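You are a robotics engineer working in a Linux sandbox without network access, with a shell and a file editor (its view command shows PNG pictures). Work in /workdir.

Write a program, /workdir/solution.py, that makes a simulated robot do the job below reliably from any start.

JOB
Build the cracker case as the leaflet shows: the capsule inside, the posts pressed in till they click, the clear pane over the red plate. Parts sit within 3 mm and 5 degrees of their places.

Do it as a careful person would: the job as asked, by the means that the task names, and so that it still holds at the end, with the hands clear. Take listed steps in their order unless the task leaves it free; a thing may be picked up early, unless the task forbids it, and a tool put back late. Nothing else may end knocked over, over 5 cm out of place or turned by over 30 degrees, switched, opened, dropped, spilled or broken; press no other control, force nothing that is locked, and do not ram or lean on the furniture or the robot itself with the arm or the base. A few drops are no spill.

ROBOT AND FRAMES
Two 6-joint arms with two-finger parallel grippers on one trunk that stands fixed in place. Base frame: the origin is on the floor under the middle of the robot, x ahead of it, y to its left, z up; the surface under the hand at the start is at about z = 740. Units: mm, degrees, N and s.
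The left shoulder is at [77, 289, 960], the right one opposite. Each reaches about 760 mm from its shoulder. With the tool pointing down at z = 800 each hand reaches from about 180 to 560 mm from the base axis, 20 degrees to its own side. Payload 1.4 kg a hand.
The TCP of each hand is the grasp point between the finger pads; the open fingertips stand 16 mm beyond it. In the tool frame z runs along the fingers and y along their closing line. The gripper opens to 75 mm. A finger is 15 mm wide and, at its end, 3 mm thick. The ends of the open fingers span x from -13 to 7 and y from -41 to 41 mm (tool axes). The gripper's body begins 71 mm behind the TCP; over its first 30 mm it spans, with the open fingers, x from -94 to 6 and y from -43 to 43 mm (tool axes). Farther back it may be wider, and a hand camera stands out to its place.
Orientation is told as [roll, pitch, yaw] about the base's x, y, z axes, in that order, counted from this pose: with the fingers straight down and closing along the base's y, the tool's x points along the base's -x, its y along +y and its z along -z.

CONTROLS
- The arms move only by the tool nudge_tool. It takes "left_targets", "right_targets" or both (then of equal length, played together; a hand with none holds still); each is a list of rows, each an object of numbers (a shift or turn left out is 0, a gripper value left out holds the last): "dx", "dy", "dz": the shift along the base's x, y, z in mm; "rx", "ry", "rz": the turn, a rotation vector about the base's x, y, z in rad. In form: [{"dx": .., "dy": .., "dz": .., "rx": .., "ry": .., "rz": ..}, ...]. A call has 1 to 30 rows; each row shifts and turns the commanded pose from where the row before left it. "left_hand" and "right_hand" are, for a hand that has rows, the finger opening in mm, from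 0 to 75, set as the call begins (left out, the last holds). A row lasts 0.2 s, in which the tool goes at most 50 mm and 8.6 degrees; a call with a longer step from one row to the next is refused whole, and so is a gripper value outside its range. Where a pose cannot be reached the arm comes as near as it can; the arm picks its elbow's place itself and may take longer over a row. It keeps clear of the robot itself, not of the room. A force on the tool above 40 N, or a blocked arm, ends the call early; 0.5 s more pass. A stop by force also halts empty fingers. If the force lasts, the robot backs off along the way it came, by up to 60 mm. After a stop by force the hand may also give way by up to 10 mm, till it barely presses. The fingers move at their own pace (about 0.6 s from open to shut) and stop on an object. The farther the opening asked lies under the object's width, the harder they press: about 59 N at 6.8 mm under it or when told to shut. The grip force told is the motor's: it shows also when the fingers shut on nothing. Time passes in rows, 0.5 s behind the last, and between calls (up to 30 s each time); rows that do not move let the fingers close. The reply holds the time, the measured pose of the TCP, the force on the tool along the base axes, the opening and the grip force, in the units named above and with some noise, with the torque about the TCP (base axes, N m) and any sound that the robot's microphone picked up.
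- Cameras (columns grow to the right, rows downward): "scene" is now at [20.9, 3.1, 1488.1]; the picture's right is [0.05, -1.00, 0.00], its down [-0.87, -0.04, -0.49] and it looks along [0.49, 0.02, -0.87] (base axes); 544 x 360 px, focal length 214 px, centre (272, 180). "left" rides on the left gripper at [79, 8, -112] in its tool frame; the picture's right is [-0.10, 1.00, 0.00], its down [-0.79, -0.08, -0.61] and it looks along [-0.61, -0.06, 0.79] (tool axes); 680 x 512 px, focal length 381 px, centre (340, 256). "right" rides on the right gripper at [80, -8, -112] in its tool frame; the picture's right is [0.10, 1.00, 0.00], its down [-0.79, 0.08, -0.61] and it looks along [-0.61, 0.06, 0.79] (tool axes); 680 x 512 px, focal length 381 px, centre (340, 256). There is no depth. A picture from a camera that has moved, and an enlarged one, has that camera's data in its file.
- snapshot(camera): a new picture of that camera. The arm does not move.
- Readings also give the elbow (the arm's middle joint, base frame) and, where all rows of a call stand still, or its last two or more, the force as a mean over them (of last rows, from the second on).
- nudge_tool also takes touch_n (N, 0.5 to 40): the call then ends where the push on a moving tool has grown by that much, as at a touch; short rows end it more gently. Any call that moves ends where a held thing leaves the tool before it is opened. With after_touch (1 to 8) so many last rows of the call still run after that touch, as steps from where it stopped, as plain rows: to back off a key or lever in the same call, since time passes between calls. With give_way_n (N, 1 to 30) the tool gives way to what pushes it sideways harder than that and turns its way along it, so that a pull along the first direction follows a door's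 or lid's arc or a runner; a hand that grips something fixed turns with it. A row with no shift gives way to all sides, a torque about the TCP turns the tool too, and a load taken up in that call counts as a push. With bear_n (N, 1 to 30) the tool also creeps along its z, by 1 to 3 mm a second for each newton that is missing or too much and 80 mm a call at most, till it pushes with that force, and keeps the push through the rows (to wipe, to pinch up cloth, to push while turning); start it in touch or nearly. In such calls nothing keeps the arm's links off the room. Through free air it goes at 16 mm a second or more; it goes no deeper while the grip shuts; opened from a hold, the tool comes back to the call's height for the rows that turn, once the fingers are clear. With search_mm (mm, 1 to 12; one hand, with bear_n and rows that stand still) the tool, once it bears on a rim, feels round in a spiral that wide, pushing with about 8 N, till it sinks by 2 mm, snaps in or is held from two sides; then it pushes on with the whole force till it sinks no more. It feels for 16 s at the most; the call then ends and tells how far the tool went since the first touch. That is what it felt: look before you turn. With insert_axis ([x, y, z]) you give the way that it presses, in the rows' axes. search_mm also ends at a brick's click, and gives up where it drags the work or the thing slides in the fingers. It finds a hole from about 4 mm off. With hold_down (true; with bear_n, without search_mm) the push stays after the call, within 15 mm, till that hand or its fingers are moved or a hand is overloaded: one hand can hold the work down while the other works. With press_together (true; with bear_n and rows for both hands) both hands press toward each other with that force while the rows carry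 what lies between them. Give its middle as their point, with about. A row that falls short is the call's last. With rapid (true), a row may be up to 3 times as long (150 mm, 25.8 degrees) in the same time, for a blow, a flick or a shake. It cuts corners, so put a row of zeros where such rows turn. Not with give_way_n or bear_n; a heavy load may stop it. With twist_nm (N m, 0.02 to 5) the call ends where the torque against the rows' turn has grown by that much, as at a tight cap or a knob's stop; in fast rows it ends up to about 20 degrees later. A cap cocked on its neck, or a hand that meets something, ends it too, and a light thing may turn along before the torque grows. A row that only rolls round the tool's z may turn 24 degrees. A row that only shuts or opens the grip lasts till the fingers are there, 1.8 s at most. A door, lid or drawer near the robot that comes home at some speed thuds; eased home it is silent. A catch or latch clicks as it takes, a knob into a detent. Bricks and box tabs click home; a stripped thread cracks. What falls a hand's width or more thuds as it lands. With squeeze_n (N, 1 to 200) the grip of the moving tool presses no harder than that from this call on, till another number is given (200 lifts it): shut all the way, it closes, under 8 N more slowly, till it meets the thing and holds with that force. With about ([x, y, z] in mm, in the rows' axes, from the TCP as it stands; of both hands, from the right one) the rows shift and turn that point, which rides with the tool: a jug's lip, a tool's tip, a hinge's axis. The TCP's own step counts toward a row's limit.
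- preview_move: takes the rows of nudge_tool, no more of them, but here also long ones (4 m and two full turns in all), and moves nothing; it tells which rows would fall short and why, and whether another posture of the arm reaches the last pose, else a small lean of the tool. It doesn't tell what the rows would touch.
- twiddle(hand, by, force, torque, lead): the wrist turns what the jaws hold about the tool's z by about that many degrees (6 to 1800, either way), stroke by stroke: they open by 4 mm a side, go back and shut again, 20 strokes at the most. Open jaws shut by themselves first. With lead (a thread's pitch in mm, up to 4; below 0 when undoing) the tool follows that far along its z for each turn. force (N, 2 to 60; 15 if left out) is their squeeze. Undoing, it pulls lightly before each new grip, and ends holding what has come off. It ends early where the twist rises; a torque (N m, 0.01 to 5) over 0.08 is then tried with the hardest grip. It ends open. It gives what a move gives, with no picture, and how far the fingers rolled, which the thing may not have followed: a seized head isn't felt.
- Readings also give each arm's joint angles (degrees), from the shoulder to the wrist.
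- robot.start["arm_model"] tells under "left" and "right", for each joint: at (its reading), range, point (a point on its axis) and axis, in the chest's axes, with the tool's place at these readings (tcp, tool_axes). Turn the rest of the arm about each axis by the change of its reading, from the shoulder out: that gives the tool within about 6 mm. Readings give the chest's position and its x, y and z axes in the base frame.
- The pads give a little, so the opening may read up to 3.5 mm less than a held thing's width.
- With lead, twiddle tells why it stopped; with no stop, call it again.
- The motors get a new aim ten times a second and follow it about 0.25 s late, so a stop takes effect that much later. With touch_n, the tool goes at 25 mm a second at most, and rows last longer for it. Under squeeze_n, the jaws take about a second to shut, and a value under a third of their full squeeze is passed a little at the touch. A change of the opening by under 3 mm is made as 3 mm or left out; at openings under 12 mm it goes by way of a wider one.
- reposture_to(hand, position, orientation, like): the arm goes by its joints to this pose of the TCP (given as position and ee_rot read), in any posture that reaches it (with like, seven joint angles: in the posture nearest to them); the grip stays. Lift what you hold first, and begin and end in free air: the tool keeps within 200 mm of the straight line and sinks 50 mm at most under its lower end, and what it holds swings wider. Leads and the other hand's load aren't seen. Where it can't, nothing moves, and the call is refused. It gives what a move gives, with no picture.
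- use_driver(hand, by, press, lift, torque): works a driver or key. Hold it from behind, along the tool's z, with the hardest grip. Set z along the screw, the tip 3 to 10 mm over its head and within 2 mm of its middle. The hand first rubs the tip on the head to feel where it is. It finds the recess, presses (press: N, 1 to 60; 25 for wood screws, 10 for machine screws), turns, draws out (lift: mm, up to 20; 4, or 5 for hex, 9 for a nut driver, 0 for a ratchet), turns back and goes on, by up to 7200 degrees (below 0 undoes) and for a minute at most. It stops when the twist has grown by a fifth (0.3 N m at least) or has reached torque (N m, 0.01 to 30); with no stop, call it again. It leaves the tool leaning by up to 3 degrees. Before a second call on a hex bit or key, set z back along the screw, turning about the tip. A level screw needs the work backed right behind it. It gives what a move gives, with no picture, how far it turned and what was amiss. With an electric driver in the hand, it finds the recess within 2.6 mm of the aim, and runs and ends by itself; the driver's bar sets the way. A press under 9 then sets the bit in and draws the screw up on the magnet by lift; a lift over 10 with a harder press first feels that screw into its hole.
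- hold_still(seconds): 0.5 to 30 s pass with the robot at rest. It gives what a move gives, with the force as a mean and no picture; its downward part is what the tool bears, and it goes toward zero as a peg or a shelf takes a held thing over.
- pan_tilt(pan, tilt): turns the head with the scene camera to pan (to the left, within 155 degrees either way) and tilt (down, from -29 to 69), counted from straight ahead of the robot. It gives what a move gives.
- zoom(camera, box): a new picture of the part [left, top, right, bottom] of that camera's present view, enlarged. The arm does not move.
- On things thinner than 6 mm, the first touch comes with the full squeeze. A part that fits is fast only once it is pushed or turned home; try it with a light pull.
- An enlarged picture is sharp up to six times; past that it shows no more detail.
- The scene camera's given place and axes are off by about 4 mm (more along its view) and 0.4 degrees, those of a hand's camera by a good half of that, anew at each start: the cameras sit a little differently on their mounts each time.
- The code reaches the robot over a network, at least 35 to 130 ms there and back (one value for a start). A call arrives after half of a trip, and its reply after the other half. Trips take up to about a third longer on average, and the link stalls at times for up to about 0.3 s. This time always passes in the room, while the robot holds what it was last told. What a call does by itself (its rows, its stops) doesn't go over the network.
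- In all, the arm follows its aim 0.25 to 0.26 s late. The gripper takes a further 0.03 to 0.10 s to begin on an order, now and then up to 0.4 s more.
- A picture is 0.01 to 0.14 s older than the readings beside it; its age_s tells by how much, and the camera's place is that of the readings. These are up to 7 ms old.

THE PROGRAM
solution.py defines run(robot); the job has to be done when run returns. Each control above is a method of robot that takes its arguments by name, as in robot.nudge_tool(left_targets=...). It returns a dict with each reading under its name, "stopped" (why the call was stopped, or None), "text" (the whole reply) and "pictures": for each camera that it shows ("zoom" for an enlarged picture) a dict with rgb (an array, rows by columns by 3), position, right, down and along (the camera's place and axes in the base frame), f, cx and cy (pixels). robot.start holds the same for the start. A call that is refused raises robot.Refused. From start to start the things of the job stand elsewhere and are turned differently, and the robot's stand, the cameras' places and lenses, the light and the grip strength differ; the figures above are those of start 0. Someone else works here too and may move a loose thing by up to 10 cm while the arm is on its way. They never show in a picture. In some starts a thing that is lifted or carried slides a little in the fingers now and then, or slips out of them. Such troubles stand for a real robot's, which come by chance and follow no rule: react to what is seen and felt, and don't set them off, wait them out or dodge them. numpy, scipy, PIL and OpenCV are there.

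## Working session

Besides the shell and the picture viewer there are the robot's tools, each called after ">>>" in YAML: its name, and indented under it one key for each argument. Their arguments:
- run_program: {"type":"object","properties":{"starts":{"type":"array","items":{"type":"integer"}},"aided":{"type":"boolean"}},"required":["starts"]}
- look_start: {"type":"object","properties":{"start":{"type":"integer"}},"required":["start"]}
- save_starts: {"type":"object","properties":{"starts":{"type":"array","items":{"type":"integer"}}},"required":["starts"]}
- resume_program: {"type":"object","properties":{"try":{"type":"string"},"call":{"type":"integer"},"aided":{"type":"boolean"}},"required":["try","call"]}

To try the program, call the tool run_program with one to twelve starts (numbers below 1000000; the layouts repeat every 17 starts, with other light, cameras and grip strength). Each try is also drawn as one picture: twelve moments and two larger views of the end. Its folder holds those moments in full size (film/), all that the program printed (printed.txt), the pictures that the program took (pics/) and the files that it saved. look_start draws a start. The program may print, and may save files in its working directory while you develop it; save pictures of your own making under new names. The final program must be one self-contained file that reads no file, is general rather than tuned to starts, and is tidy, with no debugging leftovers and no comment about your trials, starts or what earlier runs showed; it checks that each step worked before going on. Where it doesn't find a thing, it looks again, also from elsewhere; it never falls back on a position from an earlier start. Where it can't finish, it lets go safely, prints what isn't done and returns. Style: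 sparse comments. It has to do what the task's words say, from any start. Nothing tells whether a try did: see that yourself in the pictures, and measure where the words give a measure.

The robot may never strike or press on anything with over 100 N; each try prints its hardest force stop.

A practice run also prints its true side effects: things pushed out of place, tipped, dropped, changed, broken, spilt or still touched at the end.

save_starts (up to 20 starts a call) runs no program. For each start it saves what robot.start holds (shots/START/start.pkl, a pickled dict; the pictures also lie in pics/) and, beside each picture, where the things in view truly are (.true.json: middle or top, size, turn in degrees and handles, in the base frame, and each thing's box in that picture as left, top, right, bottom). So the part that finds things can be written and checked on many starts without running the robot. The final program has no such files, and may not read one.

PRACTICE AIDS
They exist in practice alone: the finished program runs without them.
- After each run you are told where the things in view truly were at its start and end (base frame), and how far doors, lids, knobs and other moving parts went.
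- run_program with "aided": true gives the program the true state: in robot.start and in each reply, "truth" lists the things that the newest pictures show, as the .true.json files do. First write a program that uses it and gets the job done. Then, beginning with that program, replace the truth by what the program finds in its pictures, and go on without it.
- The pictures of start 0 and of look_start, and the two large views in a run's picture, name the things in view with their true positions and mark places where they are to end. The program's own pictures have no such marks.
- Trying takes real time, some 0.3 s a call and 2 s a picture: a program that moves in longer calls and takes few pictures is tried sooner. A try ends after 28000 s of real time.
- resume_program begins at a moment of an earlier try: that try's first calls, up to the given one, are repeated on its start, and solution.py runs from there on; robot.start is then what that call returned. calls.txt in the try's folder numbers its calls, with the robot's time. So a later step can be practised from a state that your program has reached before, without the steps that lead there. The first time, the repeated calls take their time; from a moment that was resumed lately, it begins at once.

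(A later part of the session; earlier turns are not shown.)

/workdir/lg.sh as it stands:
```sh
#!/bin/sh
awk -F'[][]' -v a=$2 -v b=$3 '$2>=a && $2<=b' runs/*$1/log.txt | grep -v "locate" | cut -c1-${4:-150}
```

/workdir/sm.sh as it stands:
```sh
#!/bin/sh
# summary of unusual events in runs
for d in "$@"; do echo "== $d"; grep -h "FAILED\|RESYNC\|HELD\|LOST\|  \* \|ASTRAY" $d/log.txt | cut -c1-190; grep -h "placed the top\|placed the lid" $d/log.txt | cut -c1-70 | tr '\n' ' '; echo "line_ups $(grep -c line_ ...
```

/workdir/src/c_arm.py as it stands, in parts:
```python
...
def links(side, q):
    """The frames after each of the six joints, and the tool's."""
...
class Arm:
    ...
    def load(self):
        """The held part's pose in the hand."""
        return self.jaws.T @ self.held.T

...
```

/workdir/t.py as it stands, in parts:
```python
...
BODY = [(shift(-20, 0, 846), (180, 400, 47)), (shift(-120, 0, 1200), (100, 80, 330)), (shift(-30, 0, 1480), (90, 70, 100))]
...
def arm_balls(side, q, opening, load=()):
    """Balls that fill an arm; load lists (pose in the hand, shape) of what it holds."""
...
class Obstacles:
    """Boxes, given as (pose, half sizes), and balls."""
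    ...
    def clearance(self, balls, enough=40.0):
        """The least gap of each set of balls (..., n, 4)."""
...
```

```bash
cd /workdir; cat src/g_*.py
```

```text
# ---------------------------------------------------------------- the job

class Job(Bench):

    def __init__(self, robot):
        super().__init__(robot)
        self.placed = []

    def hover(self, arm, thing, grasp, lift, opening):
        """Brings the open hand over a grasp on a thing, and measures it from there."""
        self.park(self.other(arm))
        doubt = np.sqrt(np.trace(arm.calibration.predict(joints(arm.side, thing.pose @ grasp))[1][:3, :3]))
        self.travel(arm, raised(thing.pose @ grasp, lift + min(doubt, 20)), opening)
        for _ in range(2):
            self.look([thing], [arm], search=thing.chain()[-1:])
            over = raised(thing.pose @ grasp, lift - 6)
            if np.linalg.norm((over - arm.hand.pose)[:2, 3]) < 4:
                break
            arm.line(over)

    def close_on(self, arm, thing, grasp, width):
        pose = thing.pose @ grasp @ inv(arm.jaws.T)
        arm.line(pose)
        arm.settle(pose, 2.5)
        say('at grasp', log6(inv(thing.pose @ grasp) @ arm.hand.pose))
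        if apart(arm.hand.pose, pose)[0] > 8:
            raise Failed('the hand does not get to ' + thing.name)
        arm.grip(0)
        say('width', arm.width)
        if not width - 4 < arm.width < width + 2.5:
            raise Failed('the fingers did not close on ' + thing.name)

    def take(self, parts, places):
        """Picks up one of the parts, unless one is held already; returns the arm and the place for it."""
        parts, places = self.left_over(parts, places)
        for arm in self.arms:
            if arm.held:
                return arm, self.place_for(arm, places)
        part, arm, grasp, place = self.choose(parts, places)
        kind = KINDS[part.shape]
        say('take', part.name, arm.name, 'tilt %.0f' % (180 - lean_of(grasp)), grasp[:3, 3], 'place', log6(place))
        self.hover(arm, part, grasp, kind.lift, kind.opening)
        self.close_on(arm, part, grasp, kind.width)
        off = log6(inv(arm.jaws.pose) @ part.pose @ grasp)
        part.parent = arm.jaws
        part.put(exp6(off * (1, 0, 1, 0, 1, 0)) @ inv(grasp), (0, 0, 0, 0, 0, 1.5 * (part is self.lid)))
        part.loosen((1, 0.15, 1, 0.25, 1, 0.15), inv(part.T))
        arm.held = part
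        arm.line(raised(arm.hand.pose, kind.lift), 8)
        self.check_hold(arm)
        return arm, place

    def place_for(self, arm, places):
        kind = KINDS[arm.held.shape]
        cost = putting_costs(arm.side, kind, self.plinth.pose @ np.array(places), inv(arm.load)[None])[..., 0]
        if not np.isfinite(cost.min()):
            raise Failed('the place of %s is out of reach' % arm.held.name)
        n, k = np.unravel_index(cost.argmin(), cost.shape)
        return places[n] @ kind.turns[k]

    def check_hold(self, arm):
        if arm.width < KINDS[arm.held.shape].width * 0.5 - 0.5:
            raise Failed(arm.held.name + ' has slipped out')

    def measure(self, arm, cameras=None):
        """Where the held part is, in the plinth's frame."""
        part = arm.held
        self.check_hold(arm)
        self.look([part, self.plinth], cameras or [arm], search=[part])
        return inv(self.plinth.pose) @ part.pose

    def hand_for(self, arm, pose):
        return self.plinth.pose @ pose @ inv(arm.load)

    def line_up(self, arm, pose, point, near, cameras=None, tries=4):
        """Moves the held part to a pose over the plinth, till a point of it is seen that near."""
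        for k in range(tries):
            arm.approach(self.hand_for(arm, pose))
            off = inv(pose) @ self.measure(arm, cameras)
            miss = apply(off, point) - point
            say('line_up', miss, log6(off)[3:], 'inhand', log6(inv(arm.held.T))[:3], 'jaws', log6(arm.jaws.T)[1::2])
            if np.linalg.norm(miss[:2]) < near * (1 + 0.15 * k) and abs(miss[2]) < 3.5 and apart(off, np.eye(4))[1] < 1.5:
                return
        if np.linalg.norm(miss) > 6 or apart(off, np.eye(4))[1] > 4:
            raise Failed(arm.held.name + ' cannot be lined up')

    def lower(self, arm, pose, force, step=4.0):
        """Lowers the held part straight to a pose's height, and bears on it with a force."""
        part = arm.held
        drop = part.at[2] - (self.plinth.pose @ pose)[2, 3]
        path, point = arm.path_to(raised(arm.hand.pose, -drop), step), part.at - (0, 0, drop)
        path = path + arm.lead(path[-1] - arm.q)
        bearing = arm.push(path[-1], point, (0, 0, -force))
        arm.play(np.vstack([path, path[-1] + np.linspace(0, 1, int(force / 4) + 2)[1:, None] * bearing]))
        return path[-1], point

    def release(self, arm, place, cameras, near=3.0):
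        """Lets go of the held part, and checks that it sits in its place."""
        part, kind = arm.held, KINDS[arm.held.shape]
        arm.play([arm.q + arm.bias] * 2)
        arm.held, part.parent = None, self.plinth
        part.put(place, kind.play)
        self.placed.append(part)
        arm.grip(kind.width + 14, 3)
        arm.line(raised(arm.hand.pose, kind.lift), 8)
        self.placed.remove(part)
        self.look([part, self.plinth], cameras)
        off = log6(inv(place) @ part.T)
        say('placed', part.name, off)
        if np.linalg.norm(off[:3]) > near or np.linalg.norm(off[3:]) > 4:
            raise Failed(part.name + ' does not sit in its place')
        self.placed.append(part)

    def set_capsule(self):
        arm, place = self.take([self.capsule], [CAPSULE_PLACE])
        self.enter(arm, place, self.bring(arm, place, 7), 7, 2)
        self.release(arm, place, [arm])

    def bring(self, arm, place, depth, watched=False):
        """Carries the held part over its place; returns the cameras that see it there."""
        self.travel(arm, self.hand_for(arm, raised(place, depth + 20)))
        cameras = [arm]
        if watched:
            cameras = self.watch(arm, flat(*arm.held.at - (0, 0, 20), yaw_of(arm.hand.pose)), [arm.hand.pose])
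        self.plinth.loosen(PUSHED)
        self.measure(arm, cameras)
        return cameras

    def enter(self, arm, place, cameras, depth, force):
        """Lines the held part up over a hole and lowers it till it has gone in."""
        part, point = arm.held, (0, 0, arm.held.shape.corners[:, 2].min())
        for aside in ((0, 0), (0, 0), (1.5, 0), (-1.5, 0), (0, 1.5), (0, -1.5)):
            self.line_up(arm, shift(*aside, depth + 6) @ place, point, 1.1, cameras)
            seat = self.lower(arm, place, force)
            height = (inv(self.plinth.pose) @ part.pose)[2, 3] - place[2, 3]
            say('entered', height, arm.force)
            if height < depth * 0.55:
                return seat
            arm.line(raised(arm.hand.pose, 8), free=False)
        raise Failed(part.name + ' does not go in')

    def left_over(self, parts, places):
        """The parts that aren't in place yet, and the places that are still empty."""
        done = [part.T[:3, 3] for part in parts if part in self.placed]
        return ([part for part in parts if part not in self.placed],
                [place for place in places if all(np.linalg.norm(place[:3, 3] - at) > 40 for at in done)])

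    def set_post(self):
        arm, place = self.take(self.posts, POST_PLACES)
        arm.snapped = False
        seat, point = self.enter(arm, place, self.bring(arm, place, TENON), TENON, 4)
        for force in (17, 23, 29, 34):
            if not arm.snapped:
                arm.play(seat + np.linspace(force - 6, force, 2)[:, None] * arm.push(seat, point, (0, 0, -1)))
                say('press', force, arm.force, (inv(place) @ inv(self.plinth.pose) @ arm.held.pose)[:3, 3])
        if not arm.snapped:
            raise Failed('a post does not click')
        self.release(arm, place, [arm])

    def set_pane(self, shape, places):
        arm, place = self.take([pane for pane in self.panes if pane.shape is shape], places)
        self.insert_pane(arm, place)

    def insert_pane(self, arm, place):
        """One lower corner goes between the posts and is rubbed along its post into the slot; then the other end is swung into its own."""
        pane = arm.held
        if pane.T[0, 0] < 0:
            pane.T = pane.T @ turn('z', 180)
            pane.cov = block_diag(*[np.diag([-1, -1, 1])] * 2) @ pane.cov @ block_diag(*[np.diag([-1, -1, 1])] * 2)
            place = place @ turn('z', 180)
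        near, far = np.array([PANE / 2, 0, 0]), np.array([-PANE / 2, 0, 0])

        def slanted(x, depth, slant, yaw=0.0):
            return place @ flat(x, 0, POST_HEIGHT - depth, yaw) @ turn('y', slant) @ shift(-PANE / 2)

        def angles(pose):
            return arm.reading_for(self.hand_for(arm, pose))

        def ends():
            pose = inv(place) @ self.measure(arm, cameras)
            say('ends', apply(pose, [near, far]).ravel() - (0, 0, 130, 0, 0, 130), log6(pose)[3:], arm.force)
            return apply(pose, [near, far])

        self.travel(arm, self.hand_for(arm, slanted(54, -22, 7)))
        cameras = self.watch(arm, self.plinth.pose @ raised(place, POST_HEIGHT + 10), [arm.hand.pose, self.hand_for(arm, place)])
        self.plinth.loosen(PUSHED)
        pane.loosen(SLID, inv(pane.T))
        ends()
        for width in (1.3, 1.8, 2.3):
            self.line_up(arm, slanted(54, 7, 7), near, 2.5, cameras)
            along, across = (self.plinth.pose @ place)[:3, :2].T
            corner, goal = apply(pane.pose, near), angles(slanted(66, 7, 7))
            press = arm.lead(goal - arm.q) + arm.push(goal, corner, 0.5 * along)
            wave = np.interp(np.arange(1, 17), (0, 3, 9, 14, 16), (0, 1, -1, 0.7, 0))
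            arm.play(np.vstack([np.linspace(arm.told, goal + press, 4)[1:],
                                goal + press + wave[:, None] * arm.push(goal, corner, width * across)]))
            x, y, _ = ends()[0]
            if x > 61.6 and abs(y) < 3:
                break
            arm.line(self.hand_for(arm, slanted(54, 7, 7)), free=False)
        else:
            raise Failed(pane.name + ' does not find its slot')
        for depth, width in ((19, 0), (19, 0.35), (21, 0.5), (23, 0.6), (25, 0.7)):
            goal = angles(slanted(65, depth, 4))
            goal += arm.lead(goal - arm.q) + arm.push(goal, corner, 0.5 * along)
            wave = np.interp(np.arange(1, 14 if width else 2), (0, 3, 9, 13), (0, 1, -1, 0))
            arm.play(np.vstack([np.linspace(arm.told, goal, 3 if width else 6)[1:],
                                goal + wave[:, None] * arm.push(goal, corner, (0, 0, 0), (0, 0, width))]))
            _, y, z = ends()[1]
            if z < POST_HEIGHT - 3.5 and abs(y) < 3:
                break
        else:
            raise Failed(pane.name + ' does not find its second slot')
        arm.line(self.hand_for(arm, raised(place, POST_HEIGHT - 30)), 4, free=False)
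        if np.abs(ends()[:, 1]).max() > 3:
            raise Failed(pane.name + ' has left its slots')
        arm.line(self.hand_for(arm, raised(place, 10)), 8, free=False)
        self.lower(arm, place, 2)
        if np.abs(ends()[:, 1:]).max() > 6:
            raise Failed(pane.name + ' does not go down')
        self.release(arm, place, cameras)

    def set_cover(self, part, place, depth):
        arm, place = self.take([part], [place])
        cameras = self.bring(arm, place, depth, True)
        self.enter(arm, place, cameras, depth, 2)
        self.release(arm, place, cameras, 2.2)

    def slide(self, arm, base, goal, drag):
        """Drags a thing that the hand grips over the table to a pose."""
        hold, point = inv(base.pose) @ arm.hand.pose, base.at.copy()
        way = (goal - base.pose)[:3, 3]
        distance, angle = apart(base.pose, goal)
        poses = between(base.pose, goal, int(max(distance / 40, angle / 15)) + 1)
        lead = arm.push(arm.q, point, drag * way / max(distance, 30)) + arm.lead(arm.reading_for(goal @ hold) - arm.q)
        for k, pose in enumerate([*poses, goal, goal]):
            path = arm.path_to(pose @ hold, 6)
            arm.play(path + lead)
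            base.T = arm.hand.pose @ inv(hold)
            say('slide', log6(inv(pose) @ base.pose), arm.force, lead)
            lead = lead + 0.6 * np.clip(path[-1] - arm.q, -3, 3)
            distance, angle = apart(base.pose, goal)
            if distance < 5 and angle < 3:
                break
        arm.play([arm.q + 0.3 * lead] * 2)
        base.put(flat(*(arm.hand.pose @ inv(hold))[:2, 3], goal[2, 3], yaw_of(arm.hand.pose @ inv(hold))), FOUND)

    def plan_rack(self):
        return rack_place(self.rack, self.panes, self.boxes(*self.group(self.rack), *self.group(self.plinth), *self.posts), self.edge)

    def place_plinth(self):
        rack = self.plan_rack()
        blue, clear = ([rack @ pane.T for pane in self.panes if pane.shape is shape] for shape in (BLUE_PANE, CLEAR_PANE))
        jobs = [(KINDS[POST], [post.pose for post in self.posts], POST_PLACES), (KINDS[BLUE_PANE], blue, PANE_PLACES[1:]),
                (KINDS[CLEAR_PANE], clear, PANE_PLACES[:1]), (KINDS[FRAME], [self.frame.pose], [FRAME_PLACE]),
                (KINDS[LID], [self.lid.pose], [LID_PLACE])]
        goal = work_place(self.plinth, jobs, self.boxes(*self.group(self.plinth)) + boxes_of(self.rack, rack), self.edge)
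        say('plinth', self.plinth.at, yaw_of(self.plinth.pose), '->', goal[:3, 3], yaw_of(goal))
        if apart(goal, self.plinth.pose) < (1, 1):
            return
        grasps, tilts = ring_grasps()
        obstacles, options = Obstacles(self.fixtures + self.boxes(*self.group(self.plinth))), []
        for arm in self.arms:
            q = joints(arm.side, np.array([raised(self.plinth.pose @ grasps, 40), self.plinth.pose @ grasps, goal @ grasps]))
            cost = tilts + (strain(q) + crowding(obstacles.clearance(arm_balls(arm.side, q, 70)))).sum(0)
            options.append((cost.min(), arm, grasps[cost.argmin()]))
        cost, arm, grasp = min(options, key=lambda option: option[0])
        say('ring', arm.name, cost, 180 - lean_of(grasp))
        self.hover(arm, self.plinth, grasp, 44, 70)
        arm.line(raised(self.plinth.pose @ grasp, -3), free=False)
        self.close_on(arm, self.plinth, grasp, 50)
        self.slide(arm, self.plinth, goal, 4.5)
        arm.grip(70, 3)
        arm.line(raised(arm.hand.pose, 48), 8)
        self.look([self.plinth], [arm], search=[self.plinth])
        say('plinth off goal', log6(inv(goal) @ self.plinth.pose))

    def draw_rack(self):
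        """Draws the pane holder a little nearer by one of its panes, if they are hard to reach."""
        goal, kind, options = self.plan_rack(), KINDS[BLUE_PANE], []
        say('rack', log6(inv(self.rack.pose) @ goal))
        if apart(goal, self.rack.pose) < (1, 1):
            return
        for pane, arm in itertools.product(self.panes, self.arms):
            q = joints(arm.side, np.array([raised(pane.pose @ kind.grasps, kind.lift), pane.pose @ kind.grasps, goal @ pane.T @ kind.grasps]))
            room = Obstacles(self.fixtures + self.boxes(*self.group(self.rack))).clearance(arm_balls(arm.side, q, kind.opening))
            room[1] = Obstacles(self.boxes(pane)).clearance(arm_balls(arm.side, q[1], kind.opening))
            cost = kind.costs + (strain(q) + crowding(room)).sum(0) + abs(pane.T[1, 3]) / 100
            options.append((cost.min(), arm, pane, kind.grasps[cost.argmin()]))
        cost, arm, pane, grasp = min(options, key=lambda option: option[0])
        say('rack grasp', arm.name, cost, pane.T[1, 3], 180 - lean_of(grasp))
        if np.isfinite(cost):
            self.hover(arm, pane, grasp, kind.lift, kind.opening)
            self.close_on(arm, pane, grasp, kind.width)
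            self.slide(arm, self.rack, goal, 2.5)
            arm.grip(kind.opening, 3)
            arm.line(raised(arm.hand.pose, kind.lift), 8)
            self.look([self.rack], [arm], search=[self.rack])
            say('rack off goal', log6(inv(goal) @ self.rack.pose))

    def rise(self, arm):
        """Lifts the hand straight up till it is clear, with what it holds; an empty hand opens first."""
        part = arm.held
        if part and arm.width < KINDS[part.shape].width * 0.5 - 0.5:
            say('LOST', part.name, part.at)
            arm.held, part.parent = None, None
            part.put(flat(*part.at[:2], TABLE, 0), FOUND)
        if not arm.held and arm.opening < arm.width + 2:
            arm.grip(arm.width + 16)
        heights = np.arange(0, 170, 8.0)
        q = joints(arm.side, raised(arm.hand.pose, heights))
        room = np.minimum(self.obstacles(arm).clearance(self.balls(arm, q)), 12)
        room[1:][np.maximum.accumulate(leeway(q[1:]) < 0)] = -99
        if room.argmax():
            arm.line(raised(arm.hand.pose, heights[room.argmax()]), free=False)

    def recover(self):
        for arm in self.arms:
            arm.resync()
            self.rise(arm)
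        self.survey()

    def attempt(self, step, *arguments, tries=4):
        """Does a step; after a mishap it looks at the whole table again and tries once more."""
        for k in range(tries):
            try:
                if k:
                    self.recover()
                return step(*arguments)
            except Failed as reason:
                say('FAILED', step.__name__, reason)
                if k == tries - 1:
                    raise

    def build(self):
        for arm in self.arms:
            arm.resync()
        self.survey()
        checkpoint(self, 'survey')
        self.carry_on()

    def carry_on(self):
        steps = ([(self.set_capsule,), (self.place_plinth,)] + [(self.set_post,)] * 4 + [(self.draw_rack,)]
                 + [(self.set_pane, BLUE_PANE, PANE_PLACES[1:])] * 3 + [(self.set_pane, CLEAR_PANE, PANE_PLACES[:1]),
                    (self.set_cover, self.frame, FRAME_PLACE, SKIRT), (self.set_cover, self.lid, LID_PLACE, PLUG)])
        self.stage = getattr(self, 'stage', 0)
        for step in steps[self.stage:]:
            self.attempt(*step)
            self.stage += 1
            checkpoint(self, step[0].__name__)
        for arm in self.arms:
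            self.park(arm)
```

View /workdir/start0/pics/000_scene.png

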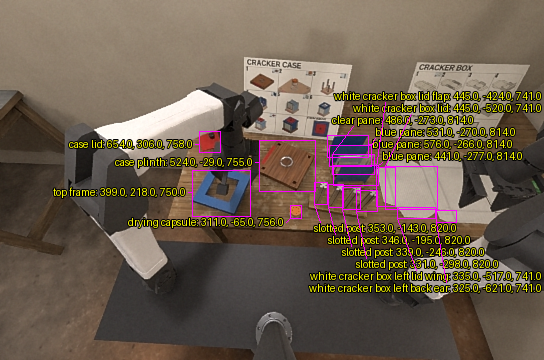

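```bash
cd /workdir; ls runs | tail -30; ./sm.sh runs/024_* runs/023_start43; cat truth.py mont.py; ls runs/023_start43
```

```text
012_start0
012_start11
013_start11
014_start11
015_start11
016_start11
017_start11
018_start11
019_start11
020_start35
020_start36
021_start35
022_start0
023_start37
023_start38
023_start39
023_start41
023_start43
023_start52
024_start51
024_start54
024_start57
024_start59
024_start60
024_start61
024_start62
024_start63
024_start64
024_start65
024_start67
== runs/024_start51
line_ups 0 entered 0 ends 0 press 0
== runs/024_start54
[37] FAILED place_plinth the fingers did not close on the plinth
[334] placed the top frame [ 1.2  0.2 -0.5 -0.2  0.3  0.7] [363] placed the lid [ 0.5 -0.2  0.8 -0.   0.   0.5] line_ups 26 entered 7 ends 20 press 4
== runs/024_start57
[271] FAILED set_pane the clear pane does not find its slot
[309] FAILED set_pane the clear pane does not find its slot
[385] placed the top frame [-0.5 -0.3 -0.2  0.1  0.1 -0. ] [409] placed the lid [-0.1 -1.2  0.8  0.   0.1 -0.1] line_ups 26 entered 7 ends 30 press 4
== runs/024_start59
[11] RESYNC right [-0.   1.5 -1.8  0.2 -0.1  0.1] [0. 0. 0. 0. 0. 0.]
[276] FAILED set_cover the plinth is not seen where it was
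[305] placed the top frame [-0.5  0.2  0.1  0.1 -0.  -0. ] [329] placed the lid [-0.4  0.8  0.8  0.2 -0.1  0.1] line_ups 21 entered 7 ends 20 press 4
== runs/024_start60
[195] FAILED set_pane a blue pane does not find its slot
[326] placed the top frame [-0.6  0.5  0.1 -0.2  0.1 -0. ] [357] placed the lid [ 0.  -0.1  1.2 -0.  -0.1  0.1] line_ups 24 entered 7 ends 24 press 4
== runs/024_start61
[301] RESYNC left [ 0.2  0.9 -0.7 -0.4 -0.3 -0.4] [-0.1 -1.1  0.  -0.6 -0.3 -0. ]
[309] FAILED set_cover the hand does not get to the lid
[319] RESYNC left [-0.1  1.1 -0.7 -0.1  0.4  0.3] [-0.1 -0.9 -0.2 -0.3 -0.3 -0. ]
[324] FAILED set_cover the hand does not get to the lid
[299] placed the top frame [-0.1 -1.2 -0.6 -0.3  0.2  0.9] [361] placed the lid [-1.1  0.  -0.1  0.  -0.   0. ] line_ups 21 entered 7 ends 20 press 4
== runs/024_start62
[274] FAILED set_pane the clear pane does not go down
[340] placed the top frame [ 0.4  0.3 -0.3 -0.2 -0.1  0.1] [363] placed the lid [-0.2 -0.4  0.7 -0.   0.2 -0.1] line_ups 28 entered 10 ends 25 press 4
== runs/024_start63
[300] placed the top frame [ 0.4 -0.5 -0.  -0.  -0.   0.3] [327] placed the lid [ 1.1  1.   0.9  0.  -0.   0.3] line_ups 25 entered 7 ends 20 press 4
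== runs/024_start64
[11] RESYNC left [-0.1  1.8 -2.2  0.4  0.3  0.1] [0. 0. 0. 0. 0. 0.]
[199] FAILED set_pane a blue pane is out of reach
[309] placed the top frame [-0.4  0.1  0.1 -0.2 -0.1 -0.1] [332] placed the lid [ 0.6  0.7  1.  -0.   0.1  0.1] line_ups 24 entered 8 ends 21 press 4
== runs/024_start65
line_ups 0 entered 0 ends 0 press 0
== runs/024_start67
[275] placed the top frame [ 0.6  0.3  0.3 -0.   0.1  0.4] [304] placed the lid [-0.7  0.7  0.9  0.  -0.   0.5] line_ups 20 entered 7 ends 20 press 4
== runs/023_start43
[282]   * nudge_tool stopped in row 8 (left hand): the held thing left the tool; the commanded pose is now the measured one []
[283] FAILED set_cover the left arm was stopped: stopped in row 8 (left hand): the held thing left the tool; the commanded pose is now the measured one
[284] LOST the lid [573.4 107.2 899.4]
[295] FAILED set_cover the plinth is not found
[306] FAILED set_cover the plinth is not found
[317] FAILED set_cover the plinth is not found
[272] placed the top frame [-0.8 -0.7  0.6 -0.2  0.2 -0.1] line_ups 16 entered 6 ends 20 press 4
import json,glob,numpy as np
def raw(n):
    out={}
    for f in glob.glob(f'/workdir/shots/{n%17}/pics/*.true.json'):
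        for o in json.load(open(f))['things']:
            if 'white' not in o['name']: out.setdefault(o['name'],{})[tuple(o['centre'])]=(o['centre'],o.get('yaw'),o['size'])
    return {k:sorted(v.values()) for k,v in out.items()}
KNOWN={}
def layout(n):
    """x, y, yaw of each base thing"""
    L=raw(n); o={}
    for k,s in (('case plinth','plinth'),('top frame','frame'),('case lid','lid'),('drying capsule','capsule')):
        if k in L: c,y,_=L[k][0]; o[s]=[c[0],c[1],y]
    if 'plinth' in o:
        a=np.radians(o['plinth'][2]); o['plinth'][0]-=np.sin(a); o['plinth'][1]+=np.cos(a)
    if 'post holder' in L: c,y,_=L['post holder'][0]; o['post holder']=[c[0],c[1],y]
    elif len(L.get('slotted post',[]))==4: p=L['slotted post']; o['post holder']=[*np.mean([c[0] for c in p],0)[:2],p[0][1]]
    if 'clear pane' in L:
        c,y,_=L['clear pane'][0]; a=np.radians(y); o['pane holder']=[c[0]-22.5*np.sin(a),c[1]+22.5*np.cos(a),y]
    return o
import sys,cv2,numpy as np
def mont(files,out,cols=2,scale=1.0):
    ims=[cv2.imread(f) if isinstance(f,str) else f for f in files]
    H=max(i.shape[0] for i in ims);W=max(i.shape[1] for i in ims)
    ims=[cv2.copyMakeBorder(i,0,H-i.shape[0],0,W-i.shape[1],0) for i in ims]
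    while len(ims)%cols: ims.append(ims[0]*0)
    m=np.vstack([np.hstack(ims[i:i+cols]) for i in range(0,len(ims),cols)])
    if scale!=1: m=cv2.resize(m,None,fx=scale,fy=scale,interpolation=cv2.INTER_AREA if scale<1 else cv2.INTER_CUBIC)
    cv2.imwrite(out,m)
if __name__=='__main__': mont(sys.argv[3:],'/workdir/pics/a.png',int(sys.argv[1]),float(sys.argv[2]))
calls.txt
ck_10_survey.pkl
ck_114_draw_rack.pkl
ck_114_set_post.pkl
ck_146_set_pane.pkl
ck_178_set_pane.pkl
ck_213_set_pane.pkl
ck_247_set_pane.pkl
ck_272_set_cover.pkl
ck_28_set_capsule.pkl
ck_46_place_plinth.pkl
ck_63_set_post.pkl
ck_80_set_post.pkl
ck_97_set_post.pkl
film
film.png
fits
log.pkl
log.txt
pics
printed.txt
solution.py
```

```bash
cd /workdir; ./lg.sh 024_start57 252 272 170; echo; ./lg.sh 024_start61 300 325 170; echo; ./lg.sh 024_start62 255 275 170; echo; ./lg.sh 024_start64 170 215 170 | grep -v fit
```

```text
[253] fit 94 0.4s  plin:0.78/0.76 pane:0.87/0.83 <lear pane 1.6mm 0.1d>
[253] line_up [0.4 2.2 0.5] [ 0.6 -0.2  0.4] inhand [ -0.5   0.2 117.8] jaws [-0.6 -0.2  0. ]
[256] fit 95 0.4s  plin:0.84/0.81 pane:0.87/0.86 <lear pane 1.1mm 0.2d> <ight hand 1.2mm 0.2d>
[256] ends [ 64.1  -3.9  -5.9 -62.8  -3.3  10.8] [-0.6  7.5 -0.2] [ 0.4 -1.4 -2.4]
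[260] fit 96 0.5s  plin:0.79/0.77 post:0.33/0.34 pane:0.85/0.81 <lear pane 1.0mm 0.1d>
[260] line_up [-0.7  0.7  1.3] [ 0.3 -0.   0.3] inhand [  0.3   0.3 116.7] jaws [-0.6 -0.2  0. ]
[263] fit 97 0.4s  plin:0.85/0.82 post:0.33/0.35 pane:0.86/0.83
[263] ends [ 67.2   6.8 -14.1 -59.9   6.9   0.9] [ 1.7  6.7 -0.1] [ 0.8  1.6 -1.1]
[267] fit 98 0.9s  plin:0.81/0.79 pane:0.90/0.89
[267] line_up [-0.   0.   0.3] [ 0.1 -0.   0.2] inhand [  1.    0.3 116.6] jaws [-0.6 -0.2  0. ]
[270] fit 99 0.4s  plin:0.86/0.83 post:0.32/0.33 pane:0.85/0.83 <lear pane 1.1mm 0.2d> <ight hand 1.3mm 0.3d>
[270] ends [ 67.2   7.7 -12.1 -59.9   8.2   2.8] [ 1.7  6.7 -0.3] [1.7 1.3 0.3]
[271] FAILED set_pane the clear pane does not find its slot

[301] RESYNC left [ 0.2  0.9 -0.7 -0.4 -0.3 -0.4] [-0.1 -1.1  0.  -0.6 -0.3 -0. ]
[303] fit 111 0.1s  lid:0.88/0.83 <the lid 2.3mm 0.8d> <left hand 9.1mm 0.7d>
[305] fit 112 0.1s  lid:0.86/0.82 <the lid 1.1mm 0.0d> <left hand 1.5mm 0.2d>
[309] at grasp [-12.9  -3.8  -7.1   0.6  -1.8  -0.3]
[309] FAILED set_cover the hand does not get to the lid
[317] fit 113 0.1s  <he plinth 4.8mm 0.1d>
[317] fit 114 0.1s 
[317] fit 115 0.1s  <he plinth 24.8mm 2.4d>
[317] fit 116 0.1s 
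[317] fit 117 0.1s 
[317] fit 118 0.0s  lid:0.94/0.94 <the lid 5.7mm 1.4d>
[317] fit 119 0.0s  lid:0.95/0.97 <the lid 4.0mm 0.9d>
[317] fit 120 0.0s  lid:0.95/0.97 <the lid 3.8mm 0.5d>
[317] fit 121 0.0s  lid:0.95/0.97 <the lid 3.8mm 0.5d>
[317] fit 122 0.0s  lid:0.94/0.94 <the lid 3.5mm 1.0d>
[318] fit 123 0.3s  lid:0.89/0.86 <the lid 4.1mm 0.4d>
[318] choose [1.8] (0,) 0
[318] take the lid left tilt 40 [ 0.  0. 32.] place [  0.    0.  131.5  -0.   -0.  -90. ]
[319] RESYNC left [-0.1  1.1 -0.7 -0.1  0.4  0.3] [-0.1 -0.9 -0.2 -0.3 -0.3 -0. ]
[321] fit 124 0.1s  lid:0.90/0.86 <the lid 1.6mm 1.3d>
[324] at grasp [-9.3 -2.8 -4.9  0.1 -1.1 -0.2]
[324] FAILED set_cover the hand does not get to the lid

[255] watch 3.0406609105963316 285.0 50.0 280.0 35.68092800901651
[258] fit 95 0.4s  plin:0.86/0.83 <he plinth 1.3mm 0.3d> pane:0.81/0.68 <lear pane 3.1mm 0.4d> pane:0.85/0.17 <left hand 3.9mm 0.7d> <ight hand 3.4mm 0.2d>
[258] ends [ 56.1   1.8  18.4 -71.1   0.6  32. ] [0.4 6.1 0.5] [ 1.4 -0.3 -0.6]
[261] fit 96 0.6s  plin:0.88/0.84 pane:0.85/0.83 pane:0.86/0.27
[261] line_up [ 1.7  0.6 -0.7] [ 0.2 -0.1  0.1] inhand [  2.2  -0.1 118.3] jaws [-0.3 -0.1  0.2]
[264] fit 97 0.5s  plin:0.89/0.86 pane:0.84/0.77
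[264] ends [ 63.6  -1.1  -6.  -63.2   0.2  11.1] [-0.3  7.7 -0.6] [ 0.7  0.2 -2. ]
[267] fit 98 0.6s  plin:0.89/0.86 pane:0.85/0.75 <ight hand 1.1mm 0.1d>
[267] ends [ 63.1  -1.3 -16.9 -64.5  -0.8  -7.2] [-0.4  4.4 -0.2] [ 0.6 -0.1 -1.4]
[270] fit 99 0.5s  plin:0.89/0.84 pane:0.82/0.74 <ight hand 1.2mm 0.2d>
[270] ends [ 63.6  -1.4 -29.3 -64.4  -1.2 -28.5] [-0.   0.4 -0.1] [-0.4 -2.4 -1.3]
[274] fit 100 0.6s  plin:0.82/0.81 pane:0.80/0.28 pane:0.78/0.70 <lear pane 1.0mm 0.2d>
[274] ends [  64.5   -1.1 -100.6  -63.5   -1.1 -100.6] [-0.5 -0.  -0. ] [0.5 1.2 1.4]
[274] FAILED set_pane the clear pane does not go down

[170] width 2.2
[172] watch 2.468766512598233 0.0 50.0 280.0 42.94507950065041
[175] ends [ 57.3  -4.5  26.  -69.9  -3.1  40.2] [-0.6  6.4 -0.6] [0.3 0.1 0.4]
[178] line_up [2.6 2.2 1.1] [ 0.2 -0.5 -0.5] inhand [  0.    0.  115.4] jaws [ 2.2  0.6 -0.1]
[181] line_up [ 2.  -0.1 -3.2] [-0.  -0.2 -0.4] inhand [ -0.    0.  115.4] jaws [ 2.2  0.6 -0.1]
[184] ends [ 63.3   0.8  -7.5 -63.6  -1.4   8.9] [0.6 7.3 1. ] [-1.4 -0.5 -1.9]
[187] ends [ 63.    0.9 -15.8 -64.5   0.3  -4.5] [0.  5.1 0.2] [-1.1 -1.  -0.3]
[190] ends [ 63.6   0.3 -28.4 -64.4   0.5 -27.8] [ 0.3  0.2 -0.1] [-0.7 -0.9  0.3]
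[194] ends [  62.9    0.4 -129.6  -65.1    0.1 -130.1] [ 0.1 -0.2  0.1] [1.7 0.9 5.1]
[199] placed a blue pane [-0.3  0.2 -0.  -0.1 -0.1 -0.1]
[199] == checkpoint set_pane sim 314 real 574
[199] choose [40.] (0,) 0
[199] FAILED set_pane a blue pane is out of reach
[210] choose [5.4] (0,) 0
[210] take a blue pane right tilt 48 [  0.   0. 115.] place [-70.   0.   0.  -0.  -0. -90.]
```

```bash
cd /workdir; ./lg.sh 024_start59 268 292 190; echo; ./lg.sh 024_start54 28 50 170; echo; grep -h "entered" runs/02[34]_*/log.txt | awk '{print $3}' | sort -n | tr '\n' ' ' | cut -c1-3000 | sed -E 's/([0-9]\.[0-9])[0-9]+/\1/g'
```

```text
[269] fit 93 0.1s  fram:0.87/0.84
[270] at grasp [ 1.8  0.7 -0.1 -0.1  0.1 -0. ]
[271] width 35.6
[273] watch 2.1801885033796946 75.0 38.0 280.0 47.745982347890944
[276] fit 94 0.6s  plin:0.39/0.28 <he plinth 1.2mm 0.4d> caps:0.33/0.15 fram:0.91/0.92 <top frame 5.8mm 0.4d> post:0.53/0.33 post:0.19/0.20 post:0.27/0.23 pane:0.31/0.35 <left hand 4.6mm 0.6
[276] fit 95 0.7s  plin:0.39/0.29 <he plinth 1.4mm 0.4d> caps:0.33/0.15 fram:0.91/0.92 <top frame 6.0mm 0.4d> post:0.19/0.20 post:0.27/0.22 <left hand 4.5mm 0.6d> <ight hand 3.3mm 0.3d>
[276] FAILED set_cover the plinth is not seen where it was
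[285] fit 96 0.2s  plin:0.79/0.77 <he plinth 1.8mm 0.1d>
[285] fit 97 0.2s  plin:0.79/0.77 <he plinth 1.0mm 0.1d>
[285] fit 98 0.0s 
[285] fit 99 0.0s 
[285] fit 100 0.0s 
[285] fit 101 0.0s 
[285] fit 102 0.0s 
[286] fit 103 0.2s  plin:0.85/0.83 <he plinth 1.2mm 0.1d> pane:0.85/0.13
[287] watch 2.1967665247088504 75.0 38.0 280.0 46.93620645369618
[290] fit 104 0.7s  plin:0.52/0.42 fram:0.68/0.64 <top frame 10.5mm 1.1d> post:0.38/0.29 post:0.37/0.27 pane:0.31/0.17 <left hand 3.7mm 0.7d> <ight hand 1.1mm 0.5d>
[290] fit 105 0.6s  plin:0.63/0.49 fram:0.84/0.85 <top frame 10.6mm 0.9d> post:0.39/0.26 <left hand 3.4mm 0.7d> <ight hand 1.5mm 0.5d>

[30] fit 28 0.3s  plin:0.82/0.71 caps:0.92/0.89 <e capsule 1.0mm 1.9d> <ight hand 1.5mm 0.2d>
[30] placed the capsule [ 0.2 -0.2 -1.   0.7  1.8 -0. ]
[30] == checkpoint set_capsule sim 45 real 64
[30] plinth [534.7 -93.6 764.6] 1.429537245244119 -> [466.  -65.6 764.6] -7.570462754755881
[30] ring right 1.722974602459679 16.0
[32] fit 29 0.2s  plin:0.81/0.68 <ight hand 2.7mm 0.2d>
[36] at grasp [-2.9  0.1 -1.7 -0.2 -0.4 -0.1]
[37] width 39.4
[37] FAILED place_plinth the fingers did not close on the plinth
[46] fit 30 0.1s  plin:0.91/0.91 <he plinth 2.5mm 0.0d>
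[46] fit 31 0.1s  plin:0.91/0.91 <he plinth 1.6mm 3.7d>
[46] fit 32 0.0s 
[46] fit 33 0.0s 
[46] fit 34 0.0s 
[46] fit 35 0.0s 
[46] fit 36 0.0s 
[46] fit 37 0.0s 
[46] fit 38 0.0s 
[46] fit 39 0.0s 
[46] fit 40 0.0s 
[46] fit 41 0.0s 
[46] fit 42 0.1s 
[46] fit 43 0.1s 
[46] fit 44 0.1s 
[46] fit 45 0.1s 
[46] fit 46 0.1s 
[46] fit 47 0.1s  <ne holder 6.7mm 2.5d>
[46] fit 48 0.1s 
[46] fit 49 0.1s 
[49] fit 50 0.4s  plin:0.85/0.84 < 6.6mm 0.4d>
[49] plinth [536.1 -92.7 764.5] 1.2868502137871465 -> [466.  -64.7 764.5] -7.713149786212855
[49] ring right 1.7415383676051288 16.0

-2.0 -1.9 -1.5 -1.1 -0.9 -0.8 -0.7 -0.6 -0.5 -0.5 -0.5 -0.5 -0.5 -0.4 -0.4 -0.3 -0.3 -0.3 -0.3 -0.2 -0.2 -0.2 -0.1 -0.0 -0.0 0.0 0.0 0.1 0.1 0.2 0.2 0.3 0.3 0.4 0.4 0.5 0.6 0.6 0.6 0.6 0.6 0.7 0.7 0.7 0.7 0.8 0.8 0.8 0.9 0.9 0.9 0.9 0.9 1.0 1.0 1.0 1.0 1.0 1.1 1.1 1.2 1.2 1.2 1.2 1.3 1.4 1.5 1.5 1.5 1.5 1.5 1.6 1.6 1.6 1.7 1.7 1.7 1.8 1.8 1.8 1.8 1.8 1.8 1.8 1.9 1.9 2.0 2.0 2.0 2.0 2.1 2.2 2.2 2.3 2.3 2.5 2.7 2.9 3.0 3.0 3.1 3.4 13.1 13.1 13.2 15.4 
```

```bash
cd /workdir; python3 mont.py 2 1 runs/024_start59/fits/094_0.jpg runs/024_start59/fits/094_1.jpg runs/024_start62/fits/100_0.jpg runs/024_start62/fits/100_1.jpg; ./lg.sh 024_start62 274 310 170 | grep -v "fit"; ./lg.sh 024_start62 40 125 170 | grep -v "fit" | grep -B3 -A14 "entered 13.1" | head -40
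```

```text
[274] ends [  64.5   -1.1 -100.6  -63.5   -1.1 -100.6] [-0.5 -0.  -0. ] [0.5 1.2 1.4]
[274] FAILED set_pane the clear pane does not go down
[288] watch 3.1443018098102495 285.0 50.0 280.0 34.640972143355
[291] ends [ 55.9   0.7  21.7 -71.4  -0.1  35.4] [-0.1  6.2  0.3] [1.2 3.3 2.5]
[294] line_up [ 0.5 -0.7 -0.2] [-0.1 -0.4 -0.2] inhand [  2.   -0.1 118.6] jaws [-0.3 -0.1  0.2]
[297] ends [ 63.6  -1.   -5.4 -63.3   0.2  11.6] [-0.5  7.6 -0.5] [ 2.7  3.  -0.2]
[300] ends [ 63.1  -1.3 -15.8 -64.4  -0.8  -5.5] [-0.4  4.6 -0.2] [-0.9 -2.2  0.1]
[303] ends [ 64.1  -1.4 -28.4 -63.9  -1.6 -27.3] [-0.4  0.5  0.1] [-0.4 -1.3 -1.5]
[307] ends [  63.8   -2.1 -129.   -64.2   -2.6 -128.3] [-0.9  0.3  0.2] [0.8 2.9 5.7]
[112] line_up [-0.4  2.   0.7] [ 0.6 -0.  -0.2] inhand [ -0.    0.7 118.9] jaws [-0.3 -0.1  0.4]
[114] line_up [ 0.5  1.5 -1.2] [ 0.6  0.  -0.1] inhand [  0.    0.2 119.2] jaws [-0.3 -0.1  0.4]
[116] line_up [ 0.7  0.6 -0.6] [ 0.4 -0.2  0.1] inhand [  0.   -0.2 119.5] jaws [-0.3 -0.1  0.4]
[117] entered 13.15234845324926 [ 0.8  0.  11.3]
[120] line_up [ 0.1 -0.5  0.6] [-0.3 -0.1 -0.1] inhand [ -0.    0.  119.4] jaws [-0.3 -0.1  0.4]
[121] entered 13.297834431696856 [ 0.4 -0.7 12.8]
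[124] line_up [-0.9  2.6 -0. ] [1.  0.2 0.1] inhand [  0.   -0.6 119.7] jaws [-0.3 -0.1  0.4]
```

View /workdir/pics/a.png

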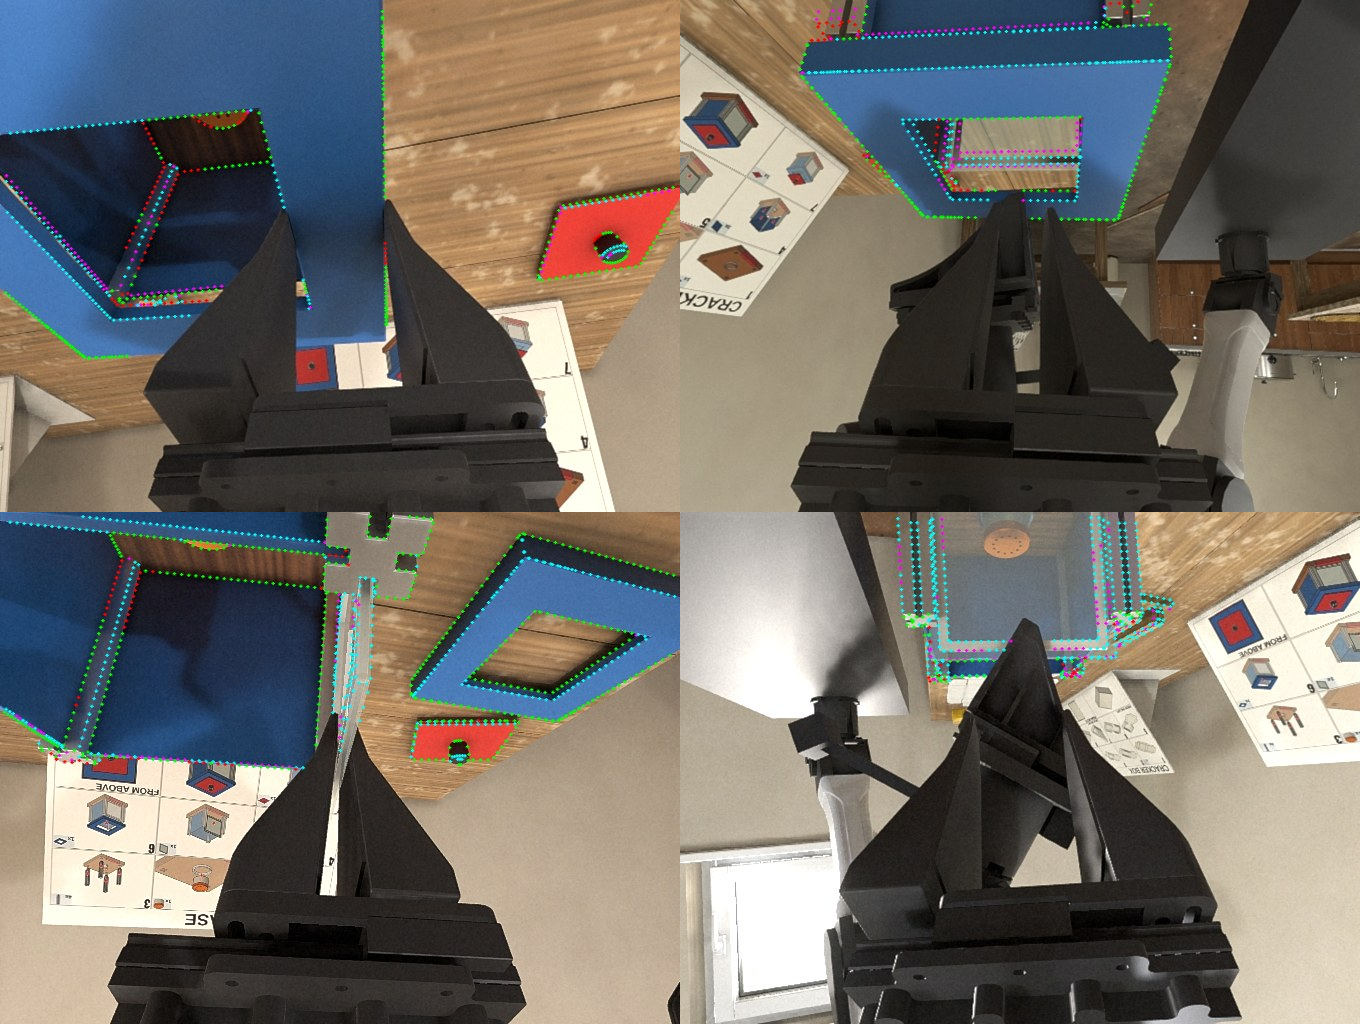

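```bash
cd /workdir; python3 - <<'E'
import pickle,numpy as np
np.set_printoptions(precision=1,suppress=True,linewidth=200)
exec(open('src/a_geometry.py').read()); exec(open('src/b_vision.py').read()); exec(open('src/c_arm.py').read())
for run,a,b in (('024_start62',268,276),('024_start61',301,310)):
  L=pickle.load(open('runs/%s/log.pkl'%run,'rb'))
  for e in L:
    if e[0]=='play' and a<=e[-1]<=b:
        s=1 if e[1]=='left' else -1
        print(e[-1],e[1],'told',e[4],'lag',e[4]-e[5],'xyz told',links(s,e[4])[6][:3,3],'read',links(s,e[5])[6][:3,3],'F',e[6][:3])
E
sed -n 270,275p runs/024_start62/calls.txt | cut -c1-200
```

```text
268 right told [ 67.5  27.4  70.2  63.5 -26.7 -56. ] lag [-0.3  0.2 -0.3 -0.4  0.7  0.4] xyz told [269.7  96.  987.2] read [267.9  93.7 987.2] F [-0.4 -2.4 -1.3]
271 right told [ 67.7  29.2  89.   43.7 -26.7 -56.2] lag [-0.2  1.6  3.8 -5.   0.3  0.4] xyz told [267.6  94.7 892.6] read [267.   94.9 919.5] F [-0.3  1.1  0.8]
272 right told [ 67.8  30.3  91.1  41.9 -26.1 -56.5] lag [-0.   2.6  5.  -5.8  0.9  0. ] xyz told [263.   91.5 875.2] read [266.8  95.  915.9] F [0.5 1.2 1.4]
276 left told [ -1.7 -33.1 131.5  62.1 -46.8 -65.3] lag [ 0.2  0.  -0.1  0.4  0.   0.1] xyz told [239.2 200.6 994.3] read [239.9 200.  993.9] F [0.9 0.4 1.4]
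301 left told [-19.   62.1  54.9  25.7   5.    7.3] lag [ 0.2  0.9 -0.7 -0.4 -0.3 -0.4] xyz told [639.4 110.3 808.3] read [636.6 110.2 812.6] F [-3.1 -0.2 -0.1]
304 left told [-20.4  62.7  54.6  23.7   5.7   8.6] lag [-0.1  0.8 -0.3 -0.7  0.2  0. ] xyz told [641.8  94.1 807.7] read [640.4  95.7 812.7] F [-3.7  1.2  1.1]
306 left told [-20.5  62.8  54.6  24.4   5.6   8.3] lag [-0.2  1.  -0.7  0.6  0.2 -0.2] xyz told [639.2  94.3 805.9] read [640.8  94.9 812.4] F [ 3.8 -0.8  0.2]
307 left told [-20.6  65.8  56.9  19.2   5.7   8.7] lag [-0.2  1.1 -0.5 -0.1  0.2  0.1] xyz told [637.6  94.1 770. ] read [638.9  95.5 777.9] F [0.  0.3 1.9]
308 left told [-20.6  66.1  55.9  20.    5.7   8.9] lag [-0.2  1.1 -1.   0.3  0.2  0.2] xyz told [638.8  93.1 772.3] read [639.   94.3 778.6] F [-4.8  1.8  1.4]
309 left told [-20.5  66.1  55.8  20.1   5.7   9. ] lag [-0.1  1.1 -0.8  0.8  0.2  0.3] xyz told [638.9  93.5 772.3] read [641.   93.  779.8] F [-5.2  1.8  1.8]
270 477.5 s snapshot
271 480.9 s nudge_tool
272 483.6 s nudge_tool
273 483.7 s snapshot
274 483.8 s snapshot
275 486.5 s nudge_tool
```

```bash
cd /workdir; cat src/[a-f]_*.py > t.py; cat >> t.py <<'E'
import pickle
np.set_printoptions(precision=1,suppress=True,linewidth=200)
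L=pickle.load(open('runs/024_start62/log.pkl','rb'))
last={}
for e in L:
    if e[0]=='play':
        last[e[1]]=e[5]
        if e[-1] in (255,268,271,272,288,301,304,305):
            s=1 if e[1]=='left' else -1
            A=arm_balls(-1,last['right'],3); B=arm_balls(1,last['left'],60)
            d=cdist(A[:,:3],B[:,:3])-A[:,3:]-B[:,3]
            i,j=np.unravel_index(d.argmin(),d.shape)
            print(e[-1],e[1],'told',e[4],'lag',e[4]-e[5],'read',links(s,e[5])[6][:3,3],'gap %.0f'%d.min(),i,j,len(A),'body %.0f'%Obstacles(BODY).clearance(A,200.))
            print('    ',last['left'])
E
python3 t.py; ls runs/024_start62/film
```

```text
255 right told [ 70.7  26.4  61.   72.  -33.7 -57.3] lag [ 0.2  0.3 -0.3 -0.4 -0.6 -0.7] read [ 262.1   90.8 1040.4] gap 164 64 2 68 body 97
     [ 48.6  -8.7 101.7  77.5   0.7   0.3]
268 right told [ 67.5  27.4  70.2  63.5 -26.7 -56. ] lag [-0.3  0.2 -0.3 -0.4  0.7  0.4] read [267.9  93.7 987.2] gap 43 62 24 68 body 112
     [ -1.2 -33.  131.5  62.1 -47.  -65.6]
271 right told [ 67.7  29.2  89.   43.7 -26.7 -56.2] lag [-0.2  1.6  3.8 -5.   0.3  0.4] read [267.   94.9 919.5] gap 38 62 8 68 body 62
     [ -1.2 -33.  131.5  62.1 -47.  -65.6]
272 right told [ 67.8  30.3  91.1  41.9 -26.1 -56.5] lag [-0.   2.6  5.  -5.8  0.9  0. ] read [266.8  95.  915.9] gap 39 62 8 68 body 58
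     [ -1.2 -33.  131.5  62.1 -47.  -65.6]
288 right told [ 70.8  26.1  60.9  72.3 -34.  -57.3] lag [ 0.3  0.1  0.2 -0.5 -0.9 -0.3] read [ 262.5   91.  1044.2] gap 163 64 2 68 body 96
     [ 48.1  -9.5 102.1  77.5   0.1  -0.5]
301 right told [ 67.6  27.2  70.5  63.2 -27.2 -56. ] lag [-0.2  0.7 -0.7 -0.3  0.1  0.2] read [267.3  93.1 988.5] gap 47 62 24 68 body 112
     [ -1.9 -34.6 131.6  63.2 -46.5 -66.7]
304 right told [ 67.7  29.   89.3  43.5 -27.2 -56.2] lag [-0.2  1.   0.3 -0.5  0.   0.2] read [267.3  94.9 901.2] gap 45 62 8 68 body 42
     [ -1.9 -34.6 131.6  63.2 -46.5 -66.7]
305 right told [ 67.8  29.6  92.2  40.7 -26.7 -56.2] lag [-0.2  1.1  0.6  0.2  0.4 -0.1] read [266.6  95.4 887.3] gap 47 56 31 68 body 28
     [ -1.9 -34.6 131.6  63.2 -46.5 -66.7]
00_0s.png
01_21s.png
02_62s.png
03_86s.png
04_113s.png
05_143s.png
06_208s.png
07_266s.png
08_342s.png
09_429s.png
10_562s.png
11_654s.png
```

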